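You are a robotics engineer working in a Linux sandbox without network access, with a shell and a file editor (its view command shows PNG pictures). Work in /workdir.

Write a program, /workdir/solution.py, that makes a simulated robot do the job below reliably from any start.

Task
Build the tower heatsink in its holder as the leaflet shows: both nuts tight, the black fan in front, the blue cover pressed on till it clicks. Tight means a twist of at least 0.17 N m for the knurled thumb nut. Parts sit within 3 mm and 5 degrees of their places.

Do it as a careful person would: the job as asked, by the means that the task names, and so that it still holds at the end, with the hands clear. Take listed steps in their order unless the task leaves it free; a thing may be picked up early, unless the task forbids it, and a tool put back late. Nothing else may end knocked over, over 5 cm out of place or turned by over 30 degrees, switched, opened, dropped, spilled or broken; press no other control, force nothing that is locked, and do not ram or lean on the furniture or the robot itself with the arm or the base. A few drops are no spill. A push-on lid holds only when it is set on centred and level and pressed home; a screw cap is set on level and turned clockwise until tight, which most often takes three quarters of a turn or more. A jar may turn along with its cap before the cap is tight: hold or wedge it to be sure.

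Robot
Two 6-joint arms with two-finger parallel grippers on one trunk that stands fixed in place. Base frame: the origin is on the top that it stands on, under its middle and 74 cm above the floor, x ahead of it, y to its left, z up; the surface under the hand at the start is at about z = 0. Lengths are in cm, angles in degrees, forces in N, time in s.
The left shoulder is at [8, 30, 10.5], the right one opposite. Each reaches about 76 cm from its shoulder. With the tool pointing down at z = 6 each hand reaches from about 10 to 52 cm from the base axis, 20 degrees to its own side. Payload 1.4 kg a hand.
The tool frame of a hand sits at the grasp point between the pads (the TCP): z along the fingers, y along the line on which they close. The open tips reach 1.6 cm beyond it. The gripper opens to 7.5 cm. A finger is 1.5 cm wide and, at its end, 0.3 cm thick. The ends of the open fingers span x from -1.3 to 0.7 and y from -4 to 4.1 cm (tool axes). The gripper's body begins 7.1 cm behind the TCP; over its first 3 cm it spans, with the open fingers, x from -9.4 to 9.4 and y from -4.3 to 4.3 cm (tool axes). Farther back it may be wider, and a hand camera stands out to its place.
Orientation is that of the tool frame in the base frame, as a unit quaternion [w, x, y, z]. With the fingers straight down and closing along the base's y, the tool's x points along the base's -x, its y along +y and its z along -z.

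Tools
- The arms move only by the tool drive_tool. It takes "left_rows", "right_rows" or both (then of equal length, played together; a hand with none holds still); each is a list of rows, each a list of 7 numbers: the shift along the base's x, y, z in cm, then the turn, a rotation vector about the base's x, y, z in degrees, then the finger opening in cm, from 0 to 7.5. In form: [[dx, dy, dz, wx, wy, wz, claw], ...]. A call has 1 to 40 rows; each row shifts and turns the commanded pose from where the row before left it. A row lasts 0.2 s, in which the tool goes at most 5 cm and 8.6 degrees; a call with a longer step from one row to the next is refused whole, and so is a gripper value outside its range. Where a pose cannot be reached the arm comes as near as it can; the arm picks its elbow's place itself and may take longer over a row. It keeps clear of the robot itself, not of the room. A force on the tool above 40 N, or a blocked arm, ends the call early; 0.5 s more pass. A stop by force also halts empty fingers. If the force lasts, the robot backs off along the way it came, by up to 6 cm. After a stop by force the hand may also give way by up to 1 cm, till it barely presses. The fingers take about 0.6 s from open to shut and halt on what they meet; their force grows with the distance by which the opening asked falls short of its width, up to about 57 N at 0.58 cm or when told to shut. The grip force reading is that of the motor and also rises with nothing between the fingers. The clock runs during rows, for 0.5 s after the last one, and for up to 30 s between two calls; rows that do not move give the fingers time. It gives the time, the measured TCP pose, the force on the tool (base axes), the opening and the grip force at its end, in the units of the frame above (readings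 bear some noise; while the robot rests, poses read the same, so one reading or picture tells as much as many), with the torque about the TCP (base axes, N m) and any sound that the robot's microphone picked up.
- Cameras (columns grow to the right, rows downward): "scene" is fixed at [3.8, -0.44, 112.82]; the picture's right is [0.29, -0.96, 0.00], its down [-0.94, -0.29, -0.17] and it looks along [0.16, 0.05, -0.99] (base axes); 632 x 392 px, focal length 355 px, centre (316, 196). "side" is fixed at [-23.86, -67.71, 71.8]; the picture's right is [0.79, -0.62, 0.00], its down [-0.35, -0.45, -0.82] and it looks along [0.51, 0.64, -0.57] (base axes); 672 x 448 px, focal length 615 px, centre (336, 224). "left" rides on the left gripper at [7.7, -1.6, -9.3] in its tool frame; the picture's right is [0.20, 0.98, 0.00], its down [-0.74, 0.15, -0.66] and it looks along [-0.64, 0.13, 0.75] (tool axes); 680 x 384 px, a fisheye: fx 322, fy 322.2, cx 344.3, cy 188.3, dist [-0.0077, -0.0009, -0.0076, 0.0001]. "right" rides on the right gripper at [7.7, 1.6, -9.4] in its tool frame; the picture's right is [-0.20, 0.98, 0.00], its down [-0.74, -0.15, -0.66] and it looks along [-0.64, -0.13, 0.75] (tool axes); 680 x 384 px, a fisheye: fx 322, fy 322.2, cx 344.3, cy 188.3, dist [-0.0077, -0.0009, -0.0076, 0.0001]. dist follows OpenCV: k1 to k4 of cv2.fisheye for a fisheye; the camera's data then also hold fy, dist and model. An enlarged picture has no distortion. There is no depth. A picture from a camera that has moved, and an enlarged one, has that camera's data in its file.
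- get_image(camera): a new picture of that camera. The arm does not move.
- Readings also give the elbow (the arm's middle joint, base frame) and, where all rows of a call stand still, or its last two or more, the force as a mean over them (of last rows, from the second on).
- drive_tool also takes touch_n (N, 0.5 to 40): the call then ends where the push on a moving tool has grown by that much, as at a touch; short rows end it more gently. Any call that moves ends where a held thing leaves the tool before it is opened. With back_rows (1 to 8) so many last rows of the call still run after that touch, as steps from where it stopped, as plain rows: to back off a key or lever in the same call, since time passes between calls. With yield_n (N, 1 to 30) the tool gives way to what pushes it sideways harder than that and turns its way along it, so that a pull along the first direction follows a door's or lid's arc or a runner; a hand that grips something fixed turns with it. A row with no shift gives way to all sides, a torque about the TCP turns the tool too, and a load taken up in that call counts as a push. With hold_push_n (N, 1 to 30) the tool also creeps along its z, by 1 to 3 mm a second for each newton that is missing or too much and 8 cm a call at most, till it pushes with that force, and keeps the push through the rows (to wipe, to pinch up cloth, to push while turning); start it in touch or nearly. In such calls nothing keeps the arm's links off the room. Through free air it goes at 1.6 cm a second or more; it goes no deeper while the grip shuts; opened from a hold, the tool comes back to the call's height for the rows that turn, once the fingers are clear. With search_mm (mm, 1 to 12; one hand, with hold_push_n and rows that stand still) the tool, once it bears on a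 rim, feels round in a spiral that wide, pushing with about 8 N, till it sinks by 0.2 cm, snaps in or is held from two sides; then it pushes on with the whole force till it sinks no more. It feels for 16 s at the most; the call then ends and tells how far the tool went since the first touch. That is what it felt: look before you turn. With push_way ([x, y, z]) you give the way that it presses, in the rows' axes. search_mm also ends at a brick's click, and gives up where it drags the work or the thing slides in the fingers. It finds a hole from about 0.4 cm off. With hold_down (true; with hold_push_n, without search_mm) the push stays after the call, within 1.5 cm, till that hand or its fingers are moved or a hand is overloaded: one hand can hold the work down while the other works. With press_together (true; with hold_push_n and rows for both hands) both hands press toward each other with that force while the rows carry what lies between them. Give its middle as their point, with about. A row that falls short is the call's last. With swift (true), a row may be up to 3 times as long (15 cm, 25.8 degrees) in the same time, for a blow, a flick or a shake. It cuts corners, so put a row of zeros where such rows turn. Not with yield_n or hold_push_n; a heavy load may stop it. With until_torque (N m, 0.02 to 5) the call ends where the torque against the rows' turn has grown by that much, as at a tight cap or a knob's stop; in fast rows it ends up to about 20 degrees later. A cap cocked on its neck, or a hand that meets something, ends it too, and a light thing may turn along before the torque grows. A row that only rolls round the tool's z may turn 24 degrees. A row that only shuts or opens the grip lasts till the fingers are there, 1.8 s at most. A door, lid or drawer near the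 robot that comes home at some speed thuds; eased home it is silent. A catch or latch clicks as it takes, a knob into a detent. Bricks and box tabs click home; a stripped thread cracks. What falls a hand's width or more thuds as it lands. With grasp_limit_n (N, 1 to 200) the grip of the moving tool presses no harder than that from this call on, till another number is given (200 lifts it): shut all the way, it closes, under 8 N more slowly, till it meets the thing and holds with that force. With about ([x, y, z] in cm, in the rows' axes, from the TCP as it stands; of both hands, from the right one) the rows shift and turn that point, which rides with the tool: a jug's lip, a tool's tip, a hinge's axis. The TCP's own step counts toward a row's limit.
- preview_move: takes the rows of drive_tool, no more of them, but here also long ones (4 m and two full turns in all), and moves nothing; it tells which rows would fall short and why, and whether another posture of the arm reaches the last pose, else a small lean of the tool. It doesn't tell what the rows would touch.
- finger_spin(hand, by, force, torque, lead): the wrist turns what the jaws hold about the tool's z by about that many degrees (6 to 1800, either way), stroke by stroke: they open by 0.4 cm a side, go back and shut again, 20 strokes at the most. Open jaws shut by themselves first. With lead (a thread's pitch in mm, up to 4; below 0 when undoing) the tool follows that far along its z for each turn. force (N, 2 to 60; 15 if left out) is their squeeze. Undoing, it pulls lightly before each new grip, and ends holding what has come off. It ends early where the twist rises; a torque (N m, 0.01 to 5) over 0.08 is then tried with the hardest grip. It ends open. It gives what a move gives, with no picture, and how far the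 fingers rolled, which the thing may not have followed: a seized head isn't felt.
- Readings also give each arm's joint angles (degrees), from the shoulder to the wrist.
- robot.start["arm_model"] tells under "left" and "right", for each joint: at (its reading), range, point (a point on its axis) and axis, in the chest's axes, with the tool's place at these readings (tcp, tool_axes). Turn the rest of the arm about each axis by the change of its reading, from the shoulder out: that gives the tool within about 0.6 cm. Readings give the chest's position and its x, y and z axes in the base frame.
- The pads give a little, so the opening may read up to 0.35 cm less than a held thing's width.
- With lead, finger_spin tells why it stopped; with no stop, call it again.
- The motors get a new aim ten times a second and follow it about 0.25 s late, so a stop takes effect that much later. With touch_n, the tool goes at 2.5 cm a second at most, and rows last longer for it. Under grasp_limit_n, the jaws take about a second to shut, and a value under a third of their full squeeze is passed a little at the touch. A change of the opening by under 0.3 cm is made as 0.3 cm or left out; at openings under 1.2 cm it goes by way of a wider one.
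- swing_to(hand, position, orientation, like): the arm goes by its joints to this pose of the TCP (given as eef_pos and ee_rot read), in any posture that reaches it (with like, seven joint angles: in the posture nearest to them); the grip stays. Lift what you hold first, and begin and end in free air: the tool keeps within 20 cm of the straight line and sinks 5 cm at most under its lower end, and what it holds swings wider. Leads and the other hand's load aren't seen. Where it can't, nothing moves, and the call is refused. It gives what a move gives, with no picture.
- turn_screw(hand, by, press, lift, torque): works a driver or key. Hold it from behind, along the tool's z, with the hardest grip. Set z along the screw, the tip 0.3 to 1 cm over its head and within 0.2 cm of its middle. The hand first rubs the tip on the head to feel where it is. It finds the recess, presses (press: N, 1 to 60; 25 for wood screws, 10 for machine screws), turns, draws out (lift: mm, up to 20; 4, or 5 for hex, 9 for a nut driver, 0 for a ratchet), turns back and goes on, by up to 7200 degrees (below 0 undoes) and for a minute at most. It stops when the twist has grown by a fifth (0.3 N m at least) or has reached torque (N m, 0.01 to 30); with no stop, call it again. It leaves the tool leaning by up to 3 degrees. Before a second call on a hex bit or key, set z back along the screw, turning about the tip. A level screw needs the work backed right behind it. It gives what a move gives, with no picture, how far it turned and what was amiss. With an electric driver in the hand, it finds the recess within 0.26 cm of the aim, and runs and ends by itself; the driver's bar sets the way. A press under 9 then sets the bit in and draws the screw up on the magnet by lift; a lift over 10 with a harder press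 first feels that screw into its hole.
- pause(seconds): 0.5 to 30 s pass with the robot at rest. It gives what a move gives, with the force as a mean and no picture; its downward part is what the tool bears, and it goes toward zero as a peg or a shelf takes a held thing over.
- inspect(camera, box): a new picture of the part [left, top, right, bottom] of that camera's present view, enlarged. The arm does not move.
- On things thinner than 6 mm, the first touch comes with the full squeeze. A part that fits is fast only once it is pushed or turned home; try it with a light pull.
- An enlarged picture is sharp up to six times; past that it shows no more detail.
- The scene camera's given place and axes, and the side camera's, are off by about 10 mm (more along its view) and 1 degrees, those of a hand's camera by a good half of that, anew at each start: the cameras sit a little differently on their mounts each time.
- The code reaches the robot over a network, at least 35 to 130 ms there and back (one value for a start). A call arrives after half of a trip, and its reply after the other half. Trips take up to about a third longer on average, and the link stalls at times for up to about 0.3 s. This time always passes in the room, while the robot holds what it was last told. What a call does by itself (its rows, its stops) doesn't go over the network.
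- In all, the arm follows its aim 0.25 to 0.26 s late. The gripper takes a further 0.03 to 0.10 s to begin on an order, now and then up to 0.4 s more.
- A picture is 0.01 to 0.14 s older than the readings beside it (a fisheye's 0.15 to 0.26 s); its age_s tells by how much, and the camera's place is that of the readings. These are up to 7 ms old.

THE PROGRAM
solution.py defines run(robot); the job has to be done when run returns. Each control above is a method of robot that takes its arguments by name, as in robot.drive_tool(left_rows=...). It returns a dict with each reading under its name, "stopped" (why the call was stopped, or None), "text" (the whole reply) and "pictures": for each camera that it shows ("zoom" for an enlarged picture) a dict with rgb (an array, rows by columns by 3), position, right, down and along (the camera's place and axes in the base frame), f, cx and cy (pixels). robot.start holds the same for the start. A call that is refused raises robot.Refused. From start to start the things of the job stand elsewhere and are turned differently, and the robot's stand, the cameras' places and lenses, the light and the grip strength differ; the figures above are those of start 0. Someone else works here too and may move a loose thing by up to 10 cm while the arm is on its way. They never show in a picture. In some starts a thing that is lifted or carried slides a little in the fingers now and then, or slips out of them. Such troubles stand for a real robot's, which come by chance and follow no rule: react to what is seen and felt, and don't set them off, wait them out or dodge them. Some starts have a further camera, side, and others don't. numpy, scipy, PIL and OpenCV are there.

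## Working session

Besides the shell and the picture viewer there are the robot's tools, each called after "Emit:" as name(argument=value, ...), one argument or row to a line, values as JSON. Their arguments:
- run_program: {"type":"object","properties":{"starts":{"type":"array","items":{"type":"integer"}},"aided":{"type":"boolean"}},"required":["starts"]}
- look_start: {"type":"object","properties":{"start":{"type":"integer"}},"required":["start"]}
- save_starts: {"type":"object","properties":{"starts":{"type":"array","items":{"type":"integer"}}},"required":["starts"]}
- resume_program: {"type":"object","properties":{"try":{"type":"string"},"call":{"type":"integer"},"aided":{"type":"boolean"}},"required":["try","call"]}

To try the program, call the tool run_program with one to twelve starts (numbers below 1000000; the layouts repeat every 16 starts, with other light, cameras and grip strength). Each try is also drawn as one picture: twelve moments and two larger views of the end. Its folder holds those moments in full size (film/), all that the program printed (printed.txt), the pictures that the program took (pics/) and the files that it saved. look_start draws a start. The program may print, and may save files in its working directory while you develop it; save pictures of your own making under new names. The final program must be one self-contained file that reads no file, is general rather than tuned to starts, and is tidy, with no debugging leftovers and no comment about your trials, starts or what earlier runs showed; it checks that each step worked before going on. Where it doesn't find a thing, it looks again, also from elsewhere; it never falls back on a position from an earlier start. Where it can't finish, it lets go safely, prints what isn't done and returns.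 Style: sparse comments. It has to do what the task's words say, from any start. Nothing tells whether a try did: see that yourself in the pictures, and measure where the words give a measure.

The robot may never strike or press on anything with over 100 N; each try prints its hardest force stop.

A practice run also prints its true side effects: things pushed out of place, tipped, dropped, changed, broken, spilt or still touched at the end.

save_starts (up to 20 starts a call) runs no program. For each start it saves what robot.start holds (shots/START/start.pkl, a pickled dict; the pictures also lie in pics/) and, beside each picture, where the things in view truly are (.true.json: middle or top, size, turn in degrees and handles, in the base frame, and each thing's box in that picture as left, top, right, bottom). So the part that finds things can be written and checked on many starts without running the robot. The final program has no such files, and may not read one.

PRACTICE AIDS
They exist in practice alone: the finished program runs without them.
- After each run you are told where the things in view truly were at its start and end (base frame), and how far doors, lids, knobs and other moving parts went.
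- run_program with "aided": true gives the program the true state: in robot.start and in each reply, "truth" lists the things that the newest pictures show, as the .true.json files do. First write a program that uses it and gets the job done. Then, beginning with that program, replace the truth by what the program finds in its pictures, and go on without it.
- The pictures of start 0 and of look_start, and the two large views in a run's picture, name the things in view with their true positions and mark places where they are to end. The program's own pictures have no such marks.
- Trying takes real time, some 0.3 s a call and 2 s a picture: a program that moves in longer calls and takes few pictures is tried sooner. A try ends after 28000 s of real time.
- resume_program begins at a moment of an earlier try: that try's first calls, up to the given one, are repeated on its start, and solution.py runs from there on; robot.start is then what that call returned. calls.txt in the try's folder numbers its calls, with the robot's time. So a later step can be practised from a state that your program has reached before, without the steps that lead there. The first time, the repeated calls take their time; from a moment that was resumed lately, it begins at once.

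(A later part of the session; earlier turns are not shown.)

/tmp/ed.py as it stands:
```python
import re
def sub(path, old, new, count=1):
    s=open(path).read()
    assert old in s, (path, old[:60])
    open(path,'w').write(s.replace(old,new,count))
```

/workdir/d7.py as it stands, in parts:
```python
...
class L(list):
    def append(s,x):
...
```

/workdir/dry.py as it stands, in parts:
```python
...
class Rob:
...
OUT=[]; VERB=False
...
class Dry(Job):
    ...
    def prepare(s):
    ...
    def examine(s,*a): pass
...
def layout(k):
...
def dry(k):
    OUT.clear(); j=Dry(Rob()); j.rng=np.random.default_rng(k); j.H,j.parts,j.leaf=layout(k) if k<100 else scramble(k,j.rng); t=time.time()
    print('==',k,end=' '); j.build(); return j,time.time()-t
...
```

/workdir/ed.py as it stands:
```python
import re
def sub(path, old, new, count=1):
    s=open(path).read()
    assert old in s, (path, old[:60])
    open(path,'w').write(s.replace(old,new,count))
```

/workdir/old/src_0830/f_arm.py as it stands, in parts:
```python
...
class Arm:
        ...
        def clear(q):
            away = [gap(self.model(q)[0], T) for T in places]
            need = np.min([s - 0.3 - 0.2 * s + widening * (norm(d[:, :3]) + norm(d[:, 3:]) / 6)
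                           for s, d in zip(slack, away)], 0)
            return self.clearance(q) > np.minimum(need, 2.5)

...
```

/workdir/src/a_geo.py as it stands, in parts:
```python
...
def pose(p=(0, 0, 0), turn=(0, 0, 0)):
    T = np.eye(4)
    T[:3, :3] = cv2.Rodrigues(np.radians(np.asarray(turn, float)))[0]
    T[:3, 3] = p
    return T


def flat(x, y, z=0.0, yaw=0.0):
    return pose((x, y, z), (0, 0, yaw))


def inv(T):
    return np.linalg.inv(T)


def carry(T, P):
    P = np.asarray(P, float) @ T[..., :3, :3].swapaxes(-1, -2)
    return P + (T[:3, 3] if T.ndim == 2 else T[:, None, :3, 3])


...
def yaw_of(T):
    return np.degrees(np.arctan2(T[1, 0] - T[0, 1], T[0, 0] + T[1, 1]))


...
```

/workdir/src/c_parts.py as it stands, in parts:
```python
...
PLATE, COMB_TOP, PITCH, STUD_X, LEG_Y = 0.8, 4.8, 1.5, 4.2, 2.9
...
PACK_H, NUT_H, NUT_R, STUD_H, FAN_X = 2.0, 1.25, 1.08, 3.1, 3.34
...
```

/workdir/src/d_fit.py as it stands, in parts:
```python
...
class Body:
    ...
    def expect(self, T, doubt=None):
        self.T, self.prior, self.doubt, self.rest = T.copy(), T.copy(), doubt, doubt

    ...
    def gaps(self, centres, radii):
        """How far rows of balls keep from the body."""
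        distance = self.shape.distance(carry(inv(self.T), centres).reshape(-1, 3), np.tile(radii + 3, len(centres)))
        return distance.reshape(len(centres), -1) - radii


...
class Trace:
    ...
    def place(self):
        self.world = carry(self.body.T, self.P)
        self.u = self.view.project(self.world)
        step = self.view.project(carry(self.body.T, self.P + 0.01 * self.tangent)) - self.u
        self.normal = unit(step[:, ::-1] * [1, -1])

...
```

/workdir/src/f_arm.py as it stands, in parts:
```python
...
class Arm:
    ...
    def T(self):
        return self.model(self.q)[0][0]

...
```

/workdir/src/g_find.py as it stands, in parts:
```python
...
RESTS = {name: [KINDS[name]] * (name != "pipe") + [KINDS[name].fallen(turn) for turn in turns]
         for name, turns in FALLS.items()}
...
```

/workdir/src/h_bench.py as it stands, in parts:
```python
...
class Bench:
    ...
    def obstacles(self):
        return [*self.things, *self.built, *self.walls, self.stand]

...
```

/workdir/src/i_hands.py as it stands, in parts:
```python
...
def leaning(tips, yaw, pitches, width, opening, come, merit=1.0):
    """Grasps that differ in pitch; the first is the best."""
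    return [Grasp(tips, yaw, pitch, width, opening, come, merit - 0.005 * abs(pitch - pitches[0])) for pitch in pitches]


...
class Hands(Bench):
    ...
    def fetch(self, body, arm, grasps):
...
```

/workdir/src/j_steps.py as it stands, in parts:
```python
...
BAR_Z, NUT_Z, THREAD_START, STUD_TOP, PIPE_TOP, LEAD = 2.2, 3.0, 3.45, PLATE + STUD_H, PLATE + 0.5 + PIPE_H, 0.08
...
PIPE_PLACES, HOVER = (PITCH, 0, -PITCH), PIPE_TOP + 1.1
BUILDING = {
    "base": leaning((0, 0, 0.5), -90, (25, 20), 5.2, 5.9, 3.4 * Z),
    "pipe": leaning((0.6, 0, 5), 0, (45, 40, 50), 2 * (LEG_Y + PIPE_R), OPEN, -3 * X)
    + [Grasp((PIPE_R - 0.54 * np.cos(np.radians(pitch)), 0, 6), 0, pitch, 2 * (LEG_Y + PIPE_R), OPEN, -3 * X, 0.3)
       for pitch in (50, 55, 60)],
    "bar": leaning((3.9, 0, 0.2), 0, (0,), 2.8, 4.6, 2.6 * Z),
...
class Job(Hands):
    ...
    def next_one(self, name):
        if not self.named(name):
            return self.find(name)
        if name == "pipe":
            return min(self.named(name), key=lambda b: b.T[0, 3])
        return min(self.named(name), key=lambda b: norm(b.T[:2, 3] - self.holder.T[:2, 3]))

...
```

```bash
cd /workdir; cat d10.py; cat dry.py
```

```text
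exec(open('/workdir/dry.py').read().split('if __name__')[0])
import sys,traceback
def fall(k,name,i):
    OUT.clear(); j=Dry(Rob()); rng=j.rng=np.random.default_rng(k); j.H,j.parts,j.leaf=layout(k%16); j.prepare(); t=time.time()
    b=j.named(name)[0]; kind=RESTS[name][i]; p0=b.T[:2,3].copy()
    for _ in range(500):
        p=p0+(j.H-p0)*rng.random()+rng.normal(size=2)*5
        b.expect(flat(*p,0,rng.uniform(0,360))@kind.rest); b.kind=kind
        if min(c.gaps(carry(b.T,b.shape.skin)[None],np.zeros(len(b.shape.skin))).min() for c in j.obstacles() if c not in(b,j.top))>1: break
    arm=j.left if name in('base','pipe') else j.right; j.doing=name
    gs=BUILDING.get(name) or leaning((0,0,.38),0,(0,),2*NUT_R,3.4,2.2*Z)
    at='%s %d at %s'%(name,i,p)
    try: j.fetch(b,arm,gs); res='ok'
    except (Trouble,Lost) as e: res='FAIL %s'%e
    print(k,at,res,'cpu %.0f'%(time.time()-t),[' '.join(o.split()[2:5]) if o.startswith('relay') else o for o in OUT if not o.startswith('rrt')],flush=True)
if __name__=='__main__':
  for name,i,ks in eval(sys.argv[1]):
    for k in ks: fall(k,name,i)
exec(open('/workdir/off.py').read())
import json
LAY=pickle.load(open('/workdir/layouts.pkl','rb'))
START=pickle.load(open('/workdir/shots/0/start.pkl','rb'))
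class Rob:
    start=START; Refused=KeyError
NM={'copper base block':'base','clamp bar':'bar','fin pack':'pack','slide-on fan':'fan','knurled thumb nut':'nut','top cover':'cover'}
OUT=[]; VERB=False
def note(*a):
    if a[0]=='goal' and a[1]<0.3: OUT.append('TIGHTGOAL %.2f %s'%(a[1],'/'.join(f.function for f in __import__('inspect').stack()[2:5])))
    if a[0] in('TROUBLE','GAVE UP','rrt','relay','spans','watchers') or VERB: OUT.append(' '.join('%.2f'%x if isinstance(x,(float,np.floating)) else str(x) for x in a))
G['note']=note; G['keep']=G['snap']=lambda *a:None; G['truly']=lambda *a:''
def follow(s,q,claws=None,**o):
    q=np.array(q); j=s.job; T=s.chain.forward(np.vstack([s.aim,q]))[0]; d=gap(T[1:],T[:-1])
    if norm(d[:,:3]).max()>5 or norm(d[:,3:]).max()>8.6: OUT.append('ROW TOO LONG %.1f %.1f'%(norm(d[:,:3]).max(),norm(d[:,3:]).max()))
    if s.chain.room(q).min()<0: OUT.append('LIMIT %s %.1f'%(j.doing,s.chain.room(q).min()))
    P=np.vstack([s.between(a,b,.5) for a,b in zip([s.aim,*q],q)]); j.rows+=len(q)+4
    caller=[f.function for f in __import__('inspect').stack()[1:5]]
    free='travel' in caller
    held=s.held
    if not free: s.held=None
    c=s.clearance(P,None if claws is None else 3.0,spare=[] if free else [j.top,held,j.target]+[j.holder]*(j.doing=='base')+[b for b in j.built[1:] if b.name in('base','bar')]); s.held=held
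    if c.min()<0.15:
        s.held=held if free else None
        OUT.append('TIGHT %s %s %.2f %s'%(j.doing,'/'.join(caller[:3]),c.min(),[(n,float(d),k) for n,d,k,*_ in why(s,P[c.argmin()]) if d<.3 and k<-2][:3])); s.held=held
    s.q=s.aim=q[-1]
def jaws(s,o,**k): s.claw=o; s.opening=o if o else s.job.width
def allows(s,q,o):
    P,r=s.balls(q,o); g=s.job.stand.gaps(P[:,:-2],r[:-2])[0]; g[-7]+=1.6
    return g.min()>-0.3
Arm.follow=follow; Arm.jaws=jaws; Arm.allows=allows
class Dry(Job):
    rows=0; doing=''; target=None; width=0
    def prepare(s):
        for a in s.arms: a.job=s; a.q=a.aim=PARKED; a.errors[:6]=s.rng.normal(size=6)*[1,.7,.7,2,2,2]; a.errors[9:11]=s.rng.normal(size=2)*.8
        H=s.H; s.holder=Body(SHAPES['holder'],flat(*H,0,0)); s.holder.name='holder'; s.built.append(s.holder)
        back=flat(H[0],0)
        s.walls += [Body(make_block(x, (-90, 90), z), back) for x, z in (((34.5, 60), (0, 90)), ((19, 60), (39, 90)))]
        s.add('rack',Body(SHAPES['rack'],flat(H[0]+7.4,H[1]+29)))
        for x in (-4,0,4): s.add('pipe',Body(SHAPES['pipe'],flat(H[0]+7.4+x,H[1]+29,.7)))
        for y in (54,-49): s.add('carton',Body(SHAPES['carton'],flat(H[0]+11,H[1]+y)))
        s.add('leaflet',Body(SHAPES['leaflet'],flat(H[0]+s.leaf[0],H[1]+s.leaf[1])))
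        for n,T in s.parts: s.add(n,Body(KINDS[n].shape,T))
    def study(s,*a): return True
    def check_grip(s,*a): pass
    def examine(s,*a): pass
    def sight(s,*a): return 1
    watch=sight
    def seated(s,*a): return True
    def take(s,arm,body,g):
        s.width=g.width; s.target=body; return Job.take(s,arm,body,g)
    def install(s,name,*a):
        s.doing=name; return Job.install(s,name,*a)
    def press_cover(s):
        s.right.snapped=True; s.target=s.built[-1]; Job.press_cover(s)
Arm.look=lambda s:None
_f=Arm.follow
def f2(s,q,claws=None,**o):
    _f(s,q,claws,**o)
    if o.get('until_torque') or claws is not None or s.job.doing=='nut': s.torque=np.array([0,0,1.]) if claws is None or len(claws)==len(q) and claws[-2] else np.zeros(3)
    return 'stop' if o.get('until_torque') else None
Arm.follow=f2
def layout(k):
    th=LAY[k%16]; H=np.array([32,-5.5]) if [t for t in th if 'pipe' in t['name']][0]['centre'][1]>21 else np.array([37,-10.5])
    parts=[]; fans=['black fan','white fan']
    for t in th:
        n=NM.get(t['name'])
        if n: parts.append((fans.pop(0) if n=='fan' else n,flat(*t['centre'][:2],0,t['yaw']-90)))
    lf=[t for t in th if 'leaflet' in t['name']]
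    leaf=(lf[0]['centre'][0]-9.6-H[0],lf[0]['centre'][1]-H[1]) if lf else {0:(16.6,2.3),2:(16.9,6.5),4:(16.2,4.1),5:(15.1,16.3)}.get(k%16,(15,1))
    return H,parts,leaf
def scramble(k,rng):
    H,parts,leaf=layout(k); out=[]
    fixed=[Body(SHAPES['holder'],flat(*H)),Body(SHAPES['rack'],flat(H[0]+7.4,H[1]+29)),Body(SHAPES['leaflet'],flat(H[0]+leaf[0],H[1]+leaf[1])),Body(make_robot_stand(0),np.eye(4))]+[Body(SHAPES['carton'],flat(H[0]+11,H[1]+y)) for y in (54,-49)]
    for i,(n,_) in enumerate(parts):
        for _ in range(999):
            H2,p2,_=layout(rng.integers(16))
            if H2[0]!=H[0]: continue
            T=[T for m,T in p2 if m==n]; T=T[rng.integers(len(T))]; T=flat(*(T[:2,3]+rng.normal(size=2)*1.5),0,rng.uniform(0,360))
            b=Body(KINDS[n].shape,T)
            if all(c.shape.distance(carry(inv(c.T)@T,b.shape.skin),3).min()>1.5 for c in fixed) and not(T[0,3]>H[0]+leaf[0]-2 and abs(T[1,3]-H[1]-leaf[1])<24): break
        fixed.append(b); out.append((n,T))
    return H,out,leaf
def dry(k):
    OUT.clear(); j=Dry(Rob()); j.rng=np.random.default_rng(k); j.H,j.parts,j.leaf=layout(k) if k<100 else scramble(k,j.rng); t=time.time()
    print('==',k,end=' '); j.build(); return j,time.time()-t
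if __name__=='__main__':
    pat=os.environ.get('PAT','TROUBLE|GAVE|TIGHT|LIMIT|ROW')
    for k in eval(sys.argv[1]):
        j,t=dry(k); import re
        print('   cpu %.0f rows %d relays %s spans %s'%(t,j.rows,[o.split()[1] for o in OUT if o.startswith('relay')],[int(max(np.ptp(eval('[%s]'%','.join(x.split()))) for x in re.findall(r'\[(.*?)\]',o))) for o in OUT if o.startswith('spans')]))
        print('     rrt',[o[4:] for o in OUT if o.startswith('rrt') and o!='rrt 0 2.20'])
        for o in list(dict.fromkeys(o for o in OUT if re.match(pat,o)))[:8]: print('    ',o[:170])
        sys.stdout.flush()
```

```bash
cd /workdir; cat > /tmp/e.py <<'EOF'
exec(open('/workdir/ed.py').read())
sub('dry.py','''    def examine(s,*a): pass
''','''    def examine(s,*a): pass
    def find_again(s,b,elsewhere=False):
        if SHIFT: b.expect(pose(SHIFT.pop())@b.T)
    def shove(s,b): s.target=b; s.width=0; Job.shove(s,b)
''')
sub('dry.py','''def note(*a):
''','''SHIFT=[]
def note(*a):
    if a[0]=='TROUBLE shove': SHIFT.append(a[-1]); OUT.append('shove %s %s'%(a[2],a[-1]))
    if a[0]=='TROUBLE no hand can take': OUT.append('nohand %s'%a[2])
''')
EOF
python3 /tmp/e.py; export OMP_NUM_THREADS=1; (timeout 550 python3 d10.py "[('black fan',2,range(0,32,2))]" > /tmp/a.txt 2>&1 &  timeout 550 python3 d10.py "[('white fan',2,range(1,32,2))]" > /tmp/b.txt 2>&1; wait); cut -c1-260 /tmp/a.txt /tmp/b.txt
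```

```text
0 black fan 2 at [ 38.72 -19.23] FAIL the black fan can't be taken cpu 7 ['nohand False', 'nohand False', 'shove right [-6.5  0.   0. ]', 'nohand False', 'shove right [6.5 0.  0. ]', 'nohand False', 'nohand False']
2 black fan 2 at [ 22.69 -18.79] ok cpu 12 ['fan left 0.04', 'fan right 0.08']
4 black fan 2 at [ 45.36 -26.75] FAIL the black fan can't be taken cpu 6 ['nohand False', 'nohand False', 'shove right [0.  6.5 0. ]', 'nohand False', 'shove right [-0.  -6.5  0. ]', 'nohand False', 'nohand False']
6 black fan 2 at [ 44.14 -29.9 ] ok cpu 10 ['fan right 0.00', "TIGHT black fan f2/travel/swing -0.28 [('wall', -0.28, -7)]", "TIGHT black fan f2/line/take -0.20 [('black fan', -0.05, -113), ('wall', -0.2, -6)]", "TIGHT black fan f2/line/pick 0.06 [('wall', 0.0
8 black fan 2 at [ 44.18 -24.35] FAIL the black fan can't be taken cpu 5 ['nohand False', 'nohand False', 'shove right [-0.  -6.5  0. ]', 'nohand False', 'shove right [0.  6.5 0. ]', 'nohand False', 'nohand False']
10 black fan 2 at [ 32.7  -24.38] ok cpu 15 ['fan left 0.08', 'fan left 0.14', "TIGHT black fan f2/line/let_go -0.28 [('pipe', -0.28, -8)]", "TIGHT black fan f2/travel/swing -0.05 [('pipe', -0.05, -8)]"]
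12 black fan 2 at [ 46.19 -22.24] FAIL the black fan can't be taken cpu 2 ['nohand False', 'nohand False', 'nohand False', 'nohand False', 'nohand False']
14 black fan 2 at [ 39.85 -24.04] ok cpu 5 ['fan left 0.03', 'TIGHTGOAL 0.28 pick/relay/fetch']
16 black fan 2 at [ 34.69 -23.43] ok cpu 6 ['fan left 0.35']
18 black fan 2 at [ 27.53 -24.72] ok cpu 10 ['fan left 0.03', 'fan right 0.74', "TIGHT black fan f2/line/let_go -0.22 [('holder', -0.22, -9)]", "TIGHT black fan f2/travel/swing -0.07 [('holder', -0.07, -9)]"]
20 black fan 2 at [ 43.28 -32.83] ok cpu 10 ['fan left 0.00', 'fan left 0.33', 'TIGHTGOAL 0.09 pick/relay/fetch', "TIGHT black fan f2/travel/swing 0.09 [('carton', 0.09, -138)]"]
22 black fan 2 at [ 33.32 -24.38] ok cpu 33 ['nohand False', 'nohand False', 'shove right [-6.5  0.   0. ]', 'nohand False', 'shove right [ 5.63 -3.25  0.  ]', 'fan left 0.08', "TIGHT black fan f2/travel/swing -0.72 [('wall', -0.72, -175)]", "TIGHT black fan f
24 black fan 2 at [ 44.52 -28.08] FAIL the black fan can't be taken cpu 5 ['nohand False', 'nohand False', 'shove right [3.25 5.63 0.  ]', 'nohand False', 'shove right [-3.25 -5.63  0.  ]', 'nohand False', 'nohand False']
26 black fan 2 at [ 31.65 -27.56] ok cpu 13 ['fan left 0.16', 'fan left 0.12', "TIGHT black fan f2/line/let_go -0.41 [('pipe', -0.41, -8)]", "TIGHT black fan f2/travel/swing -0.28 [('pipe', -0.28, -8)]"]
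28 black fan 2 at [ 44.95 -23.75] FAIL the black fan can't be taken cpu 5 ['nohand False', 'nohand False', 'shove right [-0.  -6.5  0. ]', 'nohand False', 'shove right [0.  6.5 0. ]', 'nohand False', 'nohand False']
30 black fan 2 at [ 36.92 -19.42] FAIL the black fan can't be taken cpu 7 ['nohand False', 'nohand False', 'shove right [-5.63  3.25  0.  ]', 'nohand False', 'shove right [ 5.63 -3.25  0.  ]', 'nohand False', 'nohand False']
1 white fan 2 at [ 48.87 -40.13] FAIL the white fan can't be taken cpu 7 ['nohand False', 'nohand False', 'shove right [-3.25  5.63  0.  ]', 'nohand False', 'shove right [ 3.25 -5.63  0.  ]', 'nohand False', 'nohand False']
3 white fan 2 at [ 49.57 -35.59] ok cpu 12 ['nohand False', 'nohand False', 'shove right [-5.63  3.25  0.  ]', 'nohand False', 'shove right [0.  6.5 0. ]', 'fan right 0.03']
5 white fan 2 at [ 44.39 -26.93] ok cpu 14 ['fan left 0.06', 'fan right 0.63', "TIGHT white fan f2/line/lower 0.01 [('wall', 0.01, -27)]", "TIGHT white fan f2/line/let_go 0.15 [('wall', 0.15, -27)]"]
7 white fan 2 at [ 43.11 -36.12] FAIL the white fan can't be taken cpu 6 ['nohand False', 'nohand False', 'shove right [-5.63  3.25  0.  ]', 'nohand False', 'shove right [-3.25  5.63  0.  ]', 'nohand False', 'nohand False']
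9 white fan 2 at [ 43.48 -33.45] FAIL the white fan can't be taken cpu 6 ['nohand False', 'nohand False', 'shove right [-3.25  5.63  0.  ]', 'nohand False', 'shove right [0.  6.5 0. ]', 'nohand False', 'nohand False']
11 white fan 2 at [ 50.24 -37.31] FAIL the white fan can't be taken cpu 9 ['nohand False', 'nohand False', 'shove right [-6.5  0.   0. ]', 'nohand False', 'shove right [6.5 0.  0. ]', 'nohand False', 'nohand False']
13 white fan 2 at [ 55.64 -42.38] FAIL the white fan can't be taken cpu 7 ['nohand False', 'nohand False', 'shove right [-5.63  3.25  0.  ]', 'nohand False', 'shove right [-0.  -6.5  0. ]', 'nohand False', 'nohand False']
15 white fan 2 at [ 46.89 -36.6 ] FAIL the white fan can't be taken cpu 9 ['nohand False', 'nohand False', 'shove right [ 5.63 -3.25  0.  ]', 'nohand False', 'shove right [-5.63  3.25  0.  ]', 'nohand False', 'nohand False']
17 white fan 2 at [ 48.51 -37.61] FAIL the white fan can't be taken cpu 7 ['nohand False', 'nohand False', 'shove right [-3.25  5.63  0.  ]', 'nohand False', 'shove right [ 3.25 -5.63  0.  ]', 'nohand False', 'nohand False']
19 white fan 2 at [ 45.64 -32.77] ok cpu 13 ['nohand False', 'nohand False', 'shove right [0.  6.5 0. ]', 'fan right 0.02', "TIGHT white fan f2/travel/swing -1.51 [('wall', -1.51, -175)]", "TIGHT white fan f2/line/lower -1.51 [('wall', -1.51, -9)]", "TIGHT whi
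21 white fan 2 at [ 50.91 -35.55] ok cpu 12 ['nohand False', 'nohand False', 'shove right [-3.25  5.63  0.  ]', 'nohand False', 'shove right [-5.63  3.25  0.  ]', 'fan left 0.45']
23 white fan 2 at [ 48.31 -43.23] ok cpu 3 ['fan right 0.30']
25 white fan 2 at [ 44.19 -29.75] FAIL the white fan can't be taken cpu 5 ['nohand False', 'nohand False', 'shove right [-3.25  5.63  0.  ]', 'nohand False', 'shove right [ 3.25 -5.63  0.  ]', 'nohand False', 'nohand False']
27 white fan 2 at [ 47.43 -34.11] FAIL the white fan can't be taken cpu 9 ['nohand False', 'nohand False', 'shove right [-3.25 -5.63  0.  ]', 'nohand False', 'shove right [6.5 0.  0. ]', 'nohand False', 'nohand False']
29 white fan 2 at [ 53.33 -38.54] FAIL the white fan can't be taken cpu 7 ['nohand False', 'nohand False', 'shove right [-5.63  3.25  0.  ]', 'nohand False', 'shove right [ 5.63 -3.25  0.  ]', 'nohand False', 'nohand False']
31 white fan 2 at [ 46.11 -35.78] FAIL the white fan can't be taken cpu 7 ['nohand False', 'nohand False', 'shove right [ 3.25 -5.63  0.  ]', 'nohand False', 'shove right [-5.63  3.25  0.  ]', 'nohand False', 'nohand False']
```

```bash
cd /workdir; cat > d10.py <<'EOF'
exec(open('/workdir/dry.py').read().split('if __name__')[0])
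import sys,traceback
def stage(j,name):
    seats=[('base',0,PLATE,0)]+[('pipe',x,PLATE+.5,0) for x in PIPE_PLACES]+[('bar',0,BAR_Z,0),('nut',-STUD_X,NUT_Z,0),('nut',STUD_X,NUT_Z,0)]+[('pack',0,COMB_TOP+2*k,0) for k in range(4)]+[('white fan',FAN_X,COMB_TOP,180),('black fan',-FAN_X,COMB_TOP,0),('cover',0,0,0)]
    last=j.rng.choice([k for k,s in enumerate(seats) if s[0]==name])
    for n,x,z,yaw in seats[:last]:
        b=j.next_one(n); j.things.remove(b); b.expect(j.place(x,z,yaw)); j.built.append(b)
def setup(k,name,i):
    OUT.clear(); j=Dry(Rob()); rng=j.rng=np.random.default_rng(k); j.H,j.parts,j.leaf=layout(k%16); j.prepare(); stage(j,name)
    b=j.next_one(name); kind=RESTS[name][i]; p0=b.T[:2,3].copy()
    for _ in range(500):
        p=p0+(j.H-p0)*rng.uniform(-.1,1)+rng.normal(size=2)*5
        b.expect(flat(*p,0,rng.uniform(0,360))@kind.rest); b.kind=kind
        if min(c.gaps(carry(b.T,b.shape.skin)[None],np.zeros(len(b.shape.skin))).min() for c in j.obstacles() if c not in(b,j.top,j.stand))>0.2: break
    return j,b,p
def fall(k,name,i):
    j,b,p=setup(k,name,i); t=time.time()
    arm=j.left if name in('base','pipe') else j.right; j.doing=name
    gs=BUILDING.get(name) or leaning((0,0,.38),0,(0,),2*NUT_R,3.4,2.2*Z)
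    at='%s %d at %s yaw %.0f'%(name,i,(p-j.H).round(0),yaw_of(b.T@inv(b.kind.rest)))
    try: j.fetch(b,arm,gs); res='ok'
    except (Trouble,Lost) as e: res='FAIL %s'%e
    print(k,at,res,'cpu %.0f'%(time.time()-t),[' '.join(o.split()[2:5]) if o.startswith('relay') else o[:60] for o in OUT if o.startswith(('relay','shove'))],['%.1f'%min([float(o.split('/')[2].split()[1]) for o in OUT if o.startswith('TIGHT ')],default=9)],flush=True)
if __name__=='__main__':
  for name,i,ks in eval(sys.argv[1]):
    for k in ks: fall(k,name,i)
EOF
export OMP_NUM_THREADS=1; (timeout 570 python3 d10.py "[('black fan',2,range(0,32))]" > /tmp/a.txt 2>&1 &  timeout 570 python3 d10.py "[('white fan',2,range(32,64))]" > /tmp/b.txt 2>&1; wait); cut -c1-200 /tmp/a.txt /tmp/b.txt
```

```text
0 black fan 2 at [  8. -12.] yaw 112 ok cpu 9 ['fan right 0.83', 'fan right 1.04'] ['9.0']
1 black fan 2 at [  8. -14.] yaw 94 ok cpu 8 ['fan right 0.11', 'fan right 0.64'] ['9.0']
2 black fan 2 at [ -0. -12.] yaw -81 ok cpu 4 ['fan right 0.84'] ['9.0']
3 black fan 2 at [  6. -15.] yaw 113 ok cpu 18 ['shove right [-3.25 -5.63  0.  ]', 'shove right [-5.63 -3.25  0.  ]', 'fan left 0.84'] ['9.0']
4 black fan 2 at [ -1. -13.] yaw 78 ok cpu 9 ['fan right 0.65', 'fan right 0.78'] ['9.0']
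5 black fan 2 at [  9. -13.] yaw 115 ok cpu 11 ['fan right 0.06', 'fan right 0.49'] ['-0.6']
6 black fan 2 at [  8. -21.] yaw 33 ok cpu 17 ['fan right 0.14', 'fan right 0.07'] ['-0.2']
7 black fan 2 at [  5. -18.] yaw 16 ok cpu 40 ['fan right 0.20', 'fan left 0.66'] ['-1.4']
8 black fan 2 at [  6. -18.] yaw 142 ok cpu 7 ['fan right 0.05'] ['-0.0']
9 black fan 2 at [ 10. -14.] yaw -5 ok cpu 14 ['fan right 0.04', 'fan left 0.93'] ['9.0']
10 black fan 2 at [ -4. -15.] yaw -34 ok cpu 10 ['fan left 0.63', 'fan right 1.05'] ['9.0']
11 black fan 2 at [  8. -19.] yaw 62 ok cpu 12 ['fan right 0.44', 'fan right 0.53'] ['9.0']
12 black fan 2 at [  7. -15.] yaw -46 ok cpu 18 ['shove right [-5.63 -3.25  0.  ]', 'fan left 0.23', 'fan right 1.05'] ['9.0']
13 black fan 2 at [  2. -13.] yaw -20 ok cpu 13 ['fan left 0.51', 'fan right 1.05'] ['9.0']
14 black fan 2 at [  3. -26.] yaw 108 ok cpu 5 ['fan left 0.84'] ['9.0']
15 black fan 2 at [  6. -14.] yaw 120 ok cpu 14 ['shove right [-3.25 -5.63  0.  ]', 'shove right [-5.63 -3.25  0.  ]', 'fan right 0.53'] ['9.0']
16 black fan 2 at [  3. -19.] yaw 108 ok cpu 14 ['shove left [-5.63 -3.25  0.  ]', 'fan left 0.61'] ['9.0']
17 black fan 2 at [  1. -13.] yaw 129 ok cpu 6 ['fan left 0.84'] ['9.0']
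18 black fan 2 at [ -2. -23.] yaw 3 FAIL the black fan can't be taken cpu 22 ['shove right [-6.5  0.   0. ]', 'shove left [-6.5  0.   0. ]'] ['9.0']
19 black fan 2 at [  4. -16.] yaw 165 ok cpu 4 ['fan right 0.25'] ['9.0']
20 black fan 2 at [  5. -24.] yaw -169 ok cpu 3 ['fan right 0.49'] ['9.0']
21 black fan 2 at [ 15. -10.] yaw 100 ok cpu 6 ['fan right 0.74', 'fan right 0.92'] ['9.0']
22 black fan 2 at [ -3. -15.] yaw -31 ok cpu 9 ['fan left 0.64', 'fan right 1.05'] ['9.0']
23 black fan 2 at [ -3. -15.] yaw 141 ok cpu 4 ['fan left 0.60'] ['9.0']
24 black fan 2 at [  5. -16.] yaw -129 ok cpu 3 ['fan right 0.84'] ['9.0']
25 black fan 2 at [  6. -14.] yaw 26 ok cpu 47 ['fan right 0.19', 'fan left 0.74'] ['-1.4']
26 black fan 2 at [ -5. -18.] yaw -34 ok cpu 9 ['fan left 0.83', 'fan right 1.05'] ['9.0']
27 black fan 2 at [  7. -15.] yaw -40 ok cpu 17 ['shove right [-5.63 -3.25  0.  ]', 'fan right 0.41', 'fan left 0.72'] ['9.0']
28 black fan 2 at [  6. -12.] yaw 171 ok cpu 6 ['fan left 0.57'] ['9.0']
29 black fan 2 at [ -9. -12.] yaw -139 ok cpu 5 ['fan right 0.02'] ['-1.1']
30 black fan 2 at [ -7. -15.] yaw -12 ok cpu 9 ['fan left 0.76', 'fan left 0.40'] ['9.0']
31 black fan 2 at [  6. -14.] yaw -134 ok cpu 3 ['fan right 0.75'] ['9.0']
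32 white fan 2 at [  4. -31.] yaw -167 FAIL the white fan can't be taken cpu 8 ['shove right [-5.63  3.25  0.  ]', 'shove right [-5.63  3.25  0.  ]'] ['9.0']
33 white fan 2 at [ 13. -26.] yaw 107 ok cpu 14 ['shove right [-6.5  0.   0. ]', 'shove right [-6.5  0.   0. ]', 'fan left 0.84'] ['9.0']
34 white fan 2 at [  5. -27.] yaw 7 ok cpu 25 ['shove right [6.5 0.  0. ]', 'shove right [6.5 0.  0. ]', 'fan right 0.81', 'fan right 1.05'] ['9.0']
35 white fan 2 at [  4. -25.] yaw -52 FAIL the white fan can't be taken cpu 8 ['shove right [3.25 5.63 0.  ]', 'shove right [-0.  -6.5  0. ]'] ['9.0']
36 white fan 2 at [ -8. -13.] yaw -86 ok cpu 5 ['fan right 0.55'] ['9.0']
37 white fan 2 at [ 11. -16.] yaw 111 ok cpu 14 ['shove right [-3.25 -5.63  0.  ]', 'shove right [-5.63 -3.25  0.  ]', 'fan left 0.84'] ['9.0']
38 white fan 2 at [ 14. -28.] yaw -66 ok cpu 17 ['shove right [-6.5  0.   0. ]', 'fan right 0.00', 'fan left 1.05'] ['0.1']
39 white fan 2 at [  2. -27.] yaw -159 ok cpu 4 ['fan right 0.15'] ['9.0']
40 white fan 2 at [ -2. -23.] yaw 82 ok cpu 8 ['shove right [-6.5  0.   0. ]', 'fan left 0.21'] ['9.0']
41 white fan 2 at [  6. -18.] yaw 53 ok cpu 10 ['fan right 0.67', 'fan right 0.81'] ['9.0']
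42 white fan 2 at [  5. -30.] yaw -119 ok cpu 15 ['shove right [-5.63  3.25  0.  ]', 'shove right [-6.5  0.   0. ]', 'fan right 0.46'] ['9.0']
43 white fan 2 at [ 14. -22.] yaw -167 ok cpu 4 ['fan right 0.58'] ['9.0']
44 white fan 2 at [  6. -33.] yaw -163 ok cpu 8 ['shove right [-5.63  3.25  0.  ]', 'fan right 0.14'] ['9.0']
45 white fan 2 at [ 15. -33.] yaw 63 FAIL the white fan can't be taken cpu 8 ['shove right [-6.5  0.   0. ]', 'shove right [-5.63  3.25  0.  ]'] ['9.0']
46 white fan 2 at [ -3. -26.] yaw 65 ok cpu 11 ['shove right [-6.5  0.   0. ]', 'fan left 0.19'] ['9.0']
47 white fan 2 at [  3. -21.] yaw 70 ok cpu 12 ['shove right [-6.5  0.   0. ]', 'fan right 0.34', 'fan right 0.86'] ['9.0']
48 white fan 2 at [  6. -31.] yaw 167 ok cpu 5 ['fan left 0.19'] ['9.0']
49 white fan 2 at [ 21. -31.] yaw -42 ok cpu 11 ['fan right 0.80', 'fan right 1.00'] ['9.0']
50 white fan 2 at [ -1. -35.] yaw 88 ok cpu 18 ['shove right [-5.63  3.25  0.  ]', 'shove right [-6.5  0.   0. ]', 'fan right 0.12', 'fan right 1.05'] ['-0.6']
51 white fan 2 at [  8. -17.] yaw -151 ok cpu 4 ['fan right 0.06'] ['9.0']
52 white fan 2 at [ -6. -25.] yaw -154 ok cpu 4 ['fan right 0.84'] ['9.0']
53 white fan 2 at [ 11. -18.] yaw -112 ok cpu 5 ['fan right 0.44'] ['9.0']
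54 white fan 2 at [ 11. -24.] yaw 159 ok cpu 3 ['fan right 0.84'] ['9.0']
55 white fan 2 at [ -1. -17.] yaw 64 ok cpu 8 ['fan right 0.67', 'fan right 0.82'] ['9.0']
56 white fan 2 at [ 15. -32.] yaw 70 FAIL the white fan can't be taken cpu 7 ['shove right [-5.63  3.25  0.  ]', 'shove right [-6.5  0.   0. ]'] ['9.0']
57 white fan 2 at [  3. -22.] yaw -148 ok cpu 4 ['fan right 0.28'] ['9.0']
58 white fan 2 at [ 20. -28.] yaw 167 ok cpu 3 ['fan right 0.16'] ['9.0']
59 white fan 2 at [ 21. -20.] yaw -78 FAIL the white fan can't be taken cpu 6 ['shove right [5.63 3.25 0.  ]'] ['9.0']
60 white fan 2 at [  9. -26.] yaw -163 ok cpu 3 ['fan right 0.60'] ['9.0']
61 white fan 2 at [  9. -26.] yaw -57 ok cpu 17 ['fan left 0.01', 'fan right 1.05'] ['9.0']
62 white fan 2 at [  5. -27.] yaw -140 ok cpu 9 ['shove right [-5.63 -3.25  0.  ]', 'shove right [-6.5  0.   0. ]', 'fan right 0.04'] ['-1.7']
63 white fan 2 at [  9. -27.] yaw 137 ok cpu 3 ['fan right 0.30'] ['9.0']
```

```bash
cd /workdir; grep -h "examine.*fan" runs/0[4-6]*/log.txt | awk '{print $5}' | cut -c1 | sort | uniq -c
```

```text
     30 0
     32 1
      8 2
      5 3
      5 5
      1 6
      5 8
      4 9
```

```bash
cd /workdir; cat > /tmp/t.py <<'EOF'
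exec(open('/workdir/d10.py').read().split("if __name__=='__main__':\n  for")[0])
for k,n in eval(sys.argv[1]):
    fall(k,n,2); print('\n'.join('    '+o[:190] for o in OUT if not o.startswith('rrt')))
EOF
export OMP_NUM_THREADS=1; python3 /tmp/t.py "[(7,'black fan'),(29,'black fan'),(5,'black fan')]" > /tmp/a.txt & python3 /tmp/t.py "[(62,'white fan'),(50,'white fan'),(25,'black fan')]" > /tmp/b.txt; wait; cat /tmp/a.txt /tmp/b.txt
```

```text
7 black fan 2 at [  5. -18.] yaw 16 ok cpu 36 ['fan right 0.20', 'fan left 0.66'] ['-1.4']
    relay black fan right 0.20 1 [ 11.53 -11.04   5.28] [-132.84  -28.95  -83.24] False 90 -15
    TIGHT black fan f2/travel/swing -1.37 [('wall', -1.37, -175)]
    TIGHT black fan f2/line/lower -1.37 [('wall', -1.37, -9)]
    TIGHT black fan f2/line/let_go -1.23 [('wall', -1.23, -9)]
    relay black fan left 0.66 0 [19.45  0.55  0.  ] [ 0.  0. 60.] True 0 40
    TIGHT black fan f2/travel/swing -0.09 [('wall', -0.09, -9)]
29 black fan 2 at [ -9. -12.] yaw -139 ok cpu 5 ['fan right 0.02'] ['-1.1']
    relay black fan right 0.02 0 [16.73 -6.    0.  ] [ 0.  0. 60.] False 90 -30
    TIGHT black fan f2/travel/swing -1.09 [('wall', -1.09, -9)]
    TIGHT black fan f2/travel/swing -1.09 [('wall', -1.09, -9)]
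    TIGHT black fan f2/line/take -0.95 [('wall', -0.95, -9)]
    TIGHT black fan f2/line/pick -0.11 [('wall', -0.11, -9)]
    TIGHT black fan f2/travel/swing 0.07 [('wall', 0.07, -175)]
5 black fan 2 at [  9. -13.] yaw 115 ok cpu 9 ['fan right 0.06', 'fan right 0.49'] ['-0.6']
    relay black fan right 0.06 1 [19.71  5.88  5.31] [129.21 -22.06  82.32] False 90 30
    TIGHTGOAL -0.57 pick/relay/fetch
    TIGHT black fan f2/travel/swing -0.57 [('wall', -0.57, -376)]
    TIGHT black fan f2/line/let_go 0.07 []
    relay black fan right 0.49 0 [20.82 -2.73  0.  ] [  0.   0. -60.] True 180 -25
62 white fan 2 at [  5. -27.] yaw -140 ok cpu 10 ['shove right [-5.63 -3.25  0.  ]', 'shove right [-6.5  0.   0. ]', 'fan right 0.04'] ['-1.7']
    nohand False
    nohand False
    shove right [-5.63 -3.25  0.  ]
    nohand False
    shove right [-6.5  0.   0. ]
    relay white fan right 0.04 0 [14.    0.55  0.  ] [  -0.   -0. -120.] False 90 0
    TIGHT white fan f2/travel/swing -0.71 [('wall', -0.71, -9)]
    TIGHT white fan f2/travel/swing -0.71 [('wall', -0.71, -9)]
    TIGHT white fan f2/line/take -1.71 [('wall', -1.71, -9)]
    TIGHT white fan f2/line/pick -1.63 [('wall', -1.63, -9)]
    TIGHT white fan f2/travel/swing -1.29 [('wall', -1.29, -175)]
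50 white fan 2 at [ -1. -35.] yaw 88 ok cpu 17 ['shove right [-5.63  3.25  0.  ]', 'shove right [-6.5  0.   0. ]', 'fan right 0.12', 'fan right 1.05'] ['-0.6']
    nohand False
    nohand False
    shove right [-5.63  3.25  0.  ]
    nohand False
    shove right [-6.5  0.   0. ]
    relay white fan right 0.12 1 [ 44.55 -22.46   5.31] [ 90.16 -74.82  48.24] False 90 30
    TIGHTGOAL -0.57 pick/relay/fetch
    TIGHT white fan f2/travel/swing -0.57 [('wall', -0.57, -376)]
    relay white fan right 1.05 0 [15.36 -2.73  0.  ] [  -0.   -0. -150.] True 180 -35
25 black fan 2 at [  6. -14.] yaw 26 ok cpu 47 ['fan right 0.19', 'fan left 0.74'] ['-1.4']
    relay black fan right 0.19 1 [ 11.53 -11.04   5.28] [-132.84  -28.95  -83.24] False 90 -15
    TIGHT black fan f2/travel/swing -1.37 [('wall', -1.37, -175)]
    TIGHT black fan f2/line/lower -1.37 [('wall', -1.37, -9)]
    TIGHT black fan f2/line/let_go -1.23 [('wall', -1.23, -9)]
    relay black fan left 0.74 0 [18.09  0.55  0.  ] [ 0.  0. 60.] True 0 40
    TIGHT black fan f2/travel/swing -0.19 [('wall', -0.19, -9)]
```

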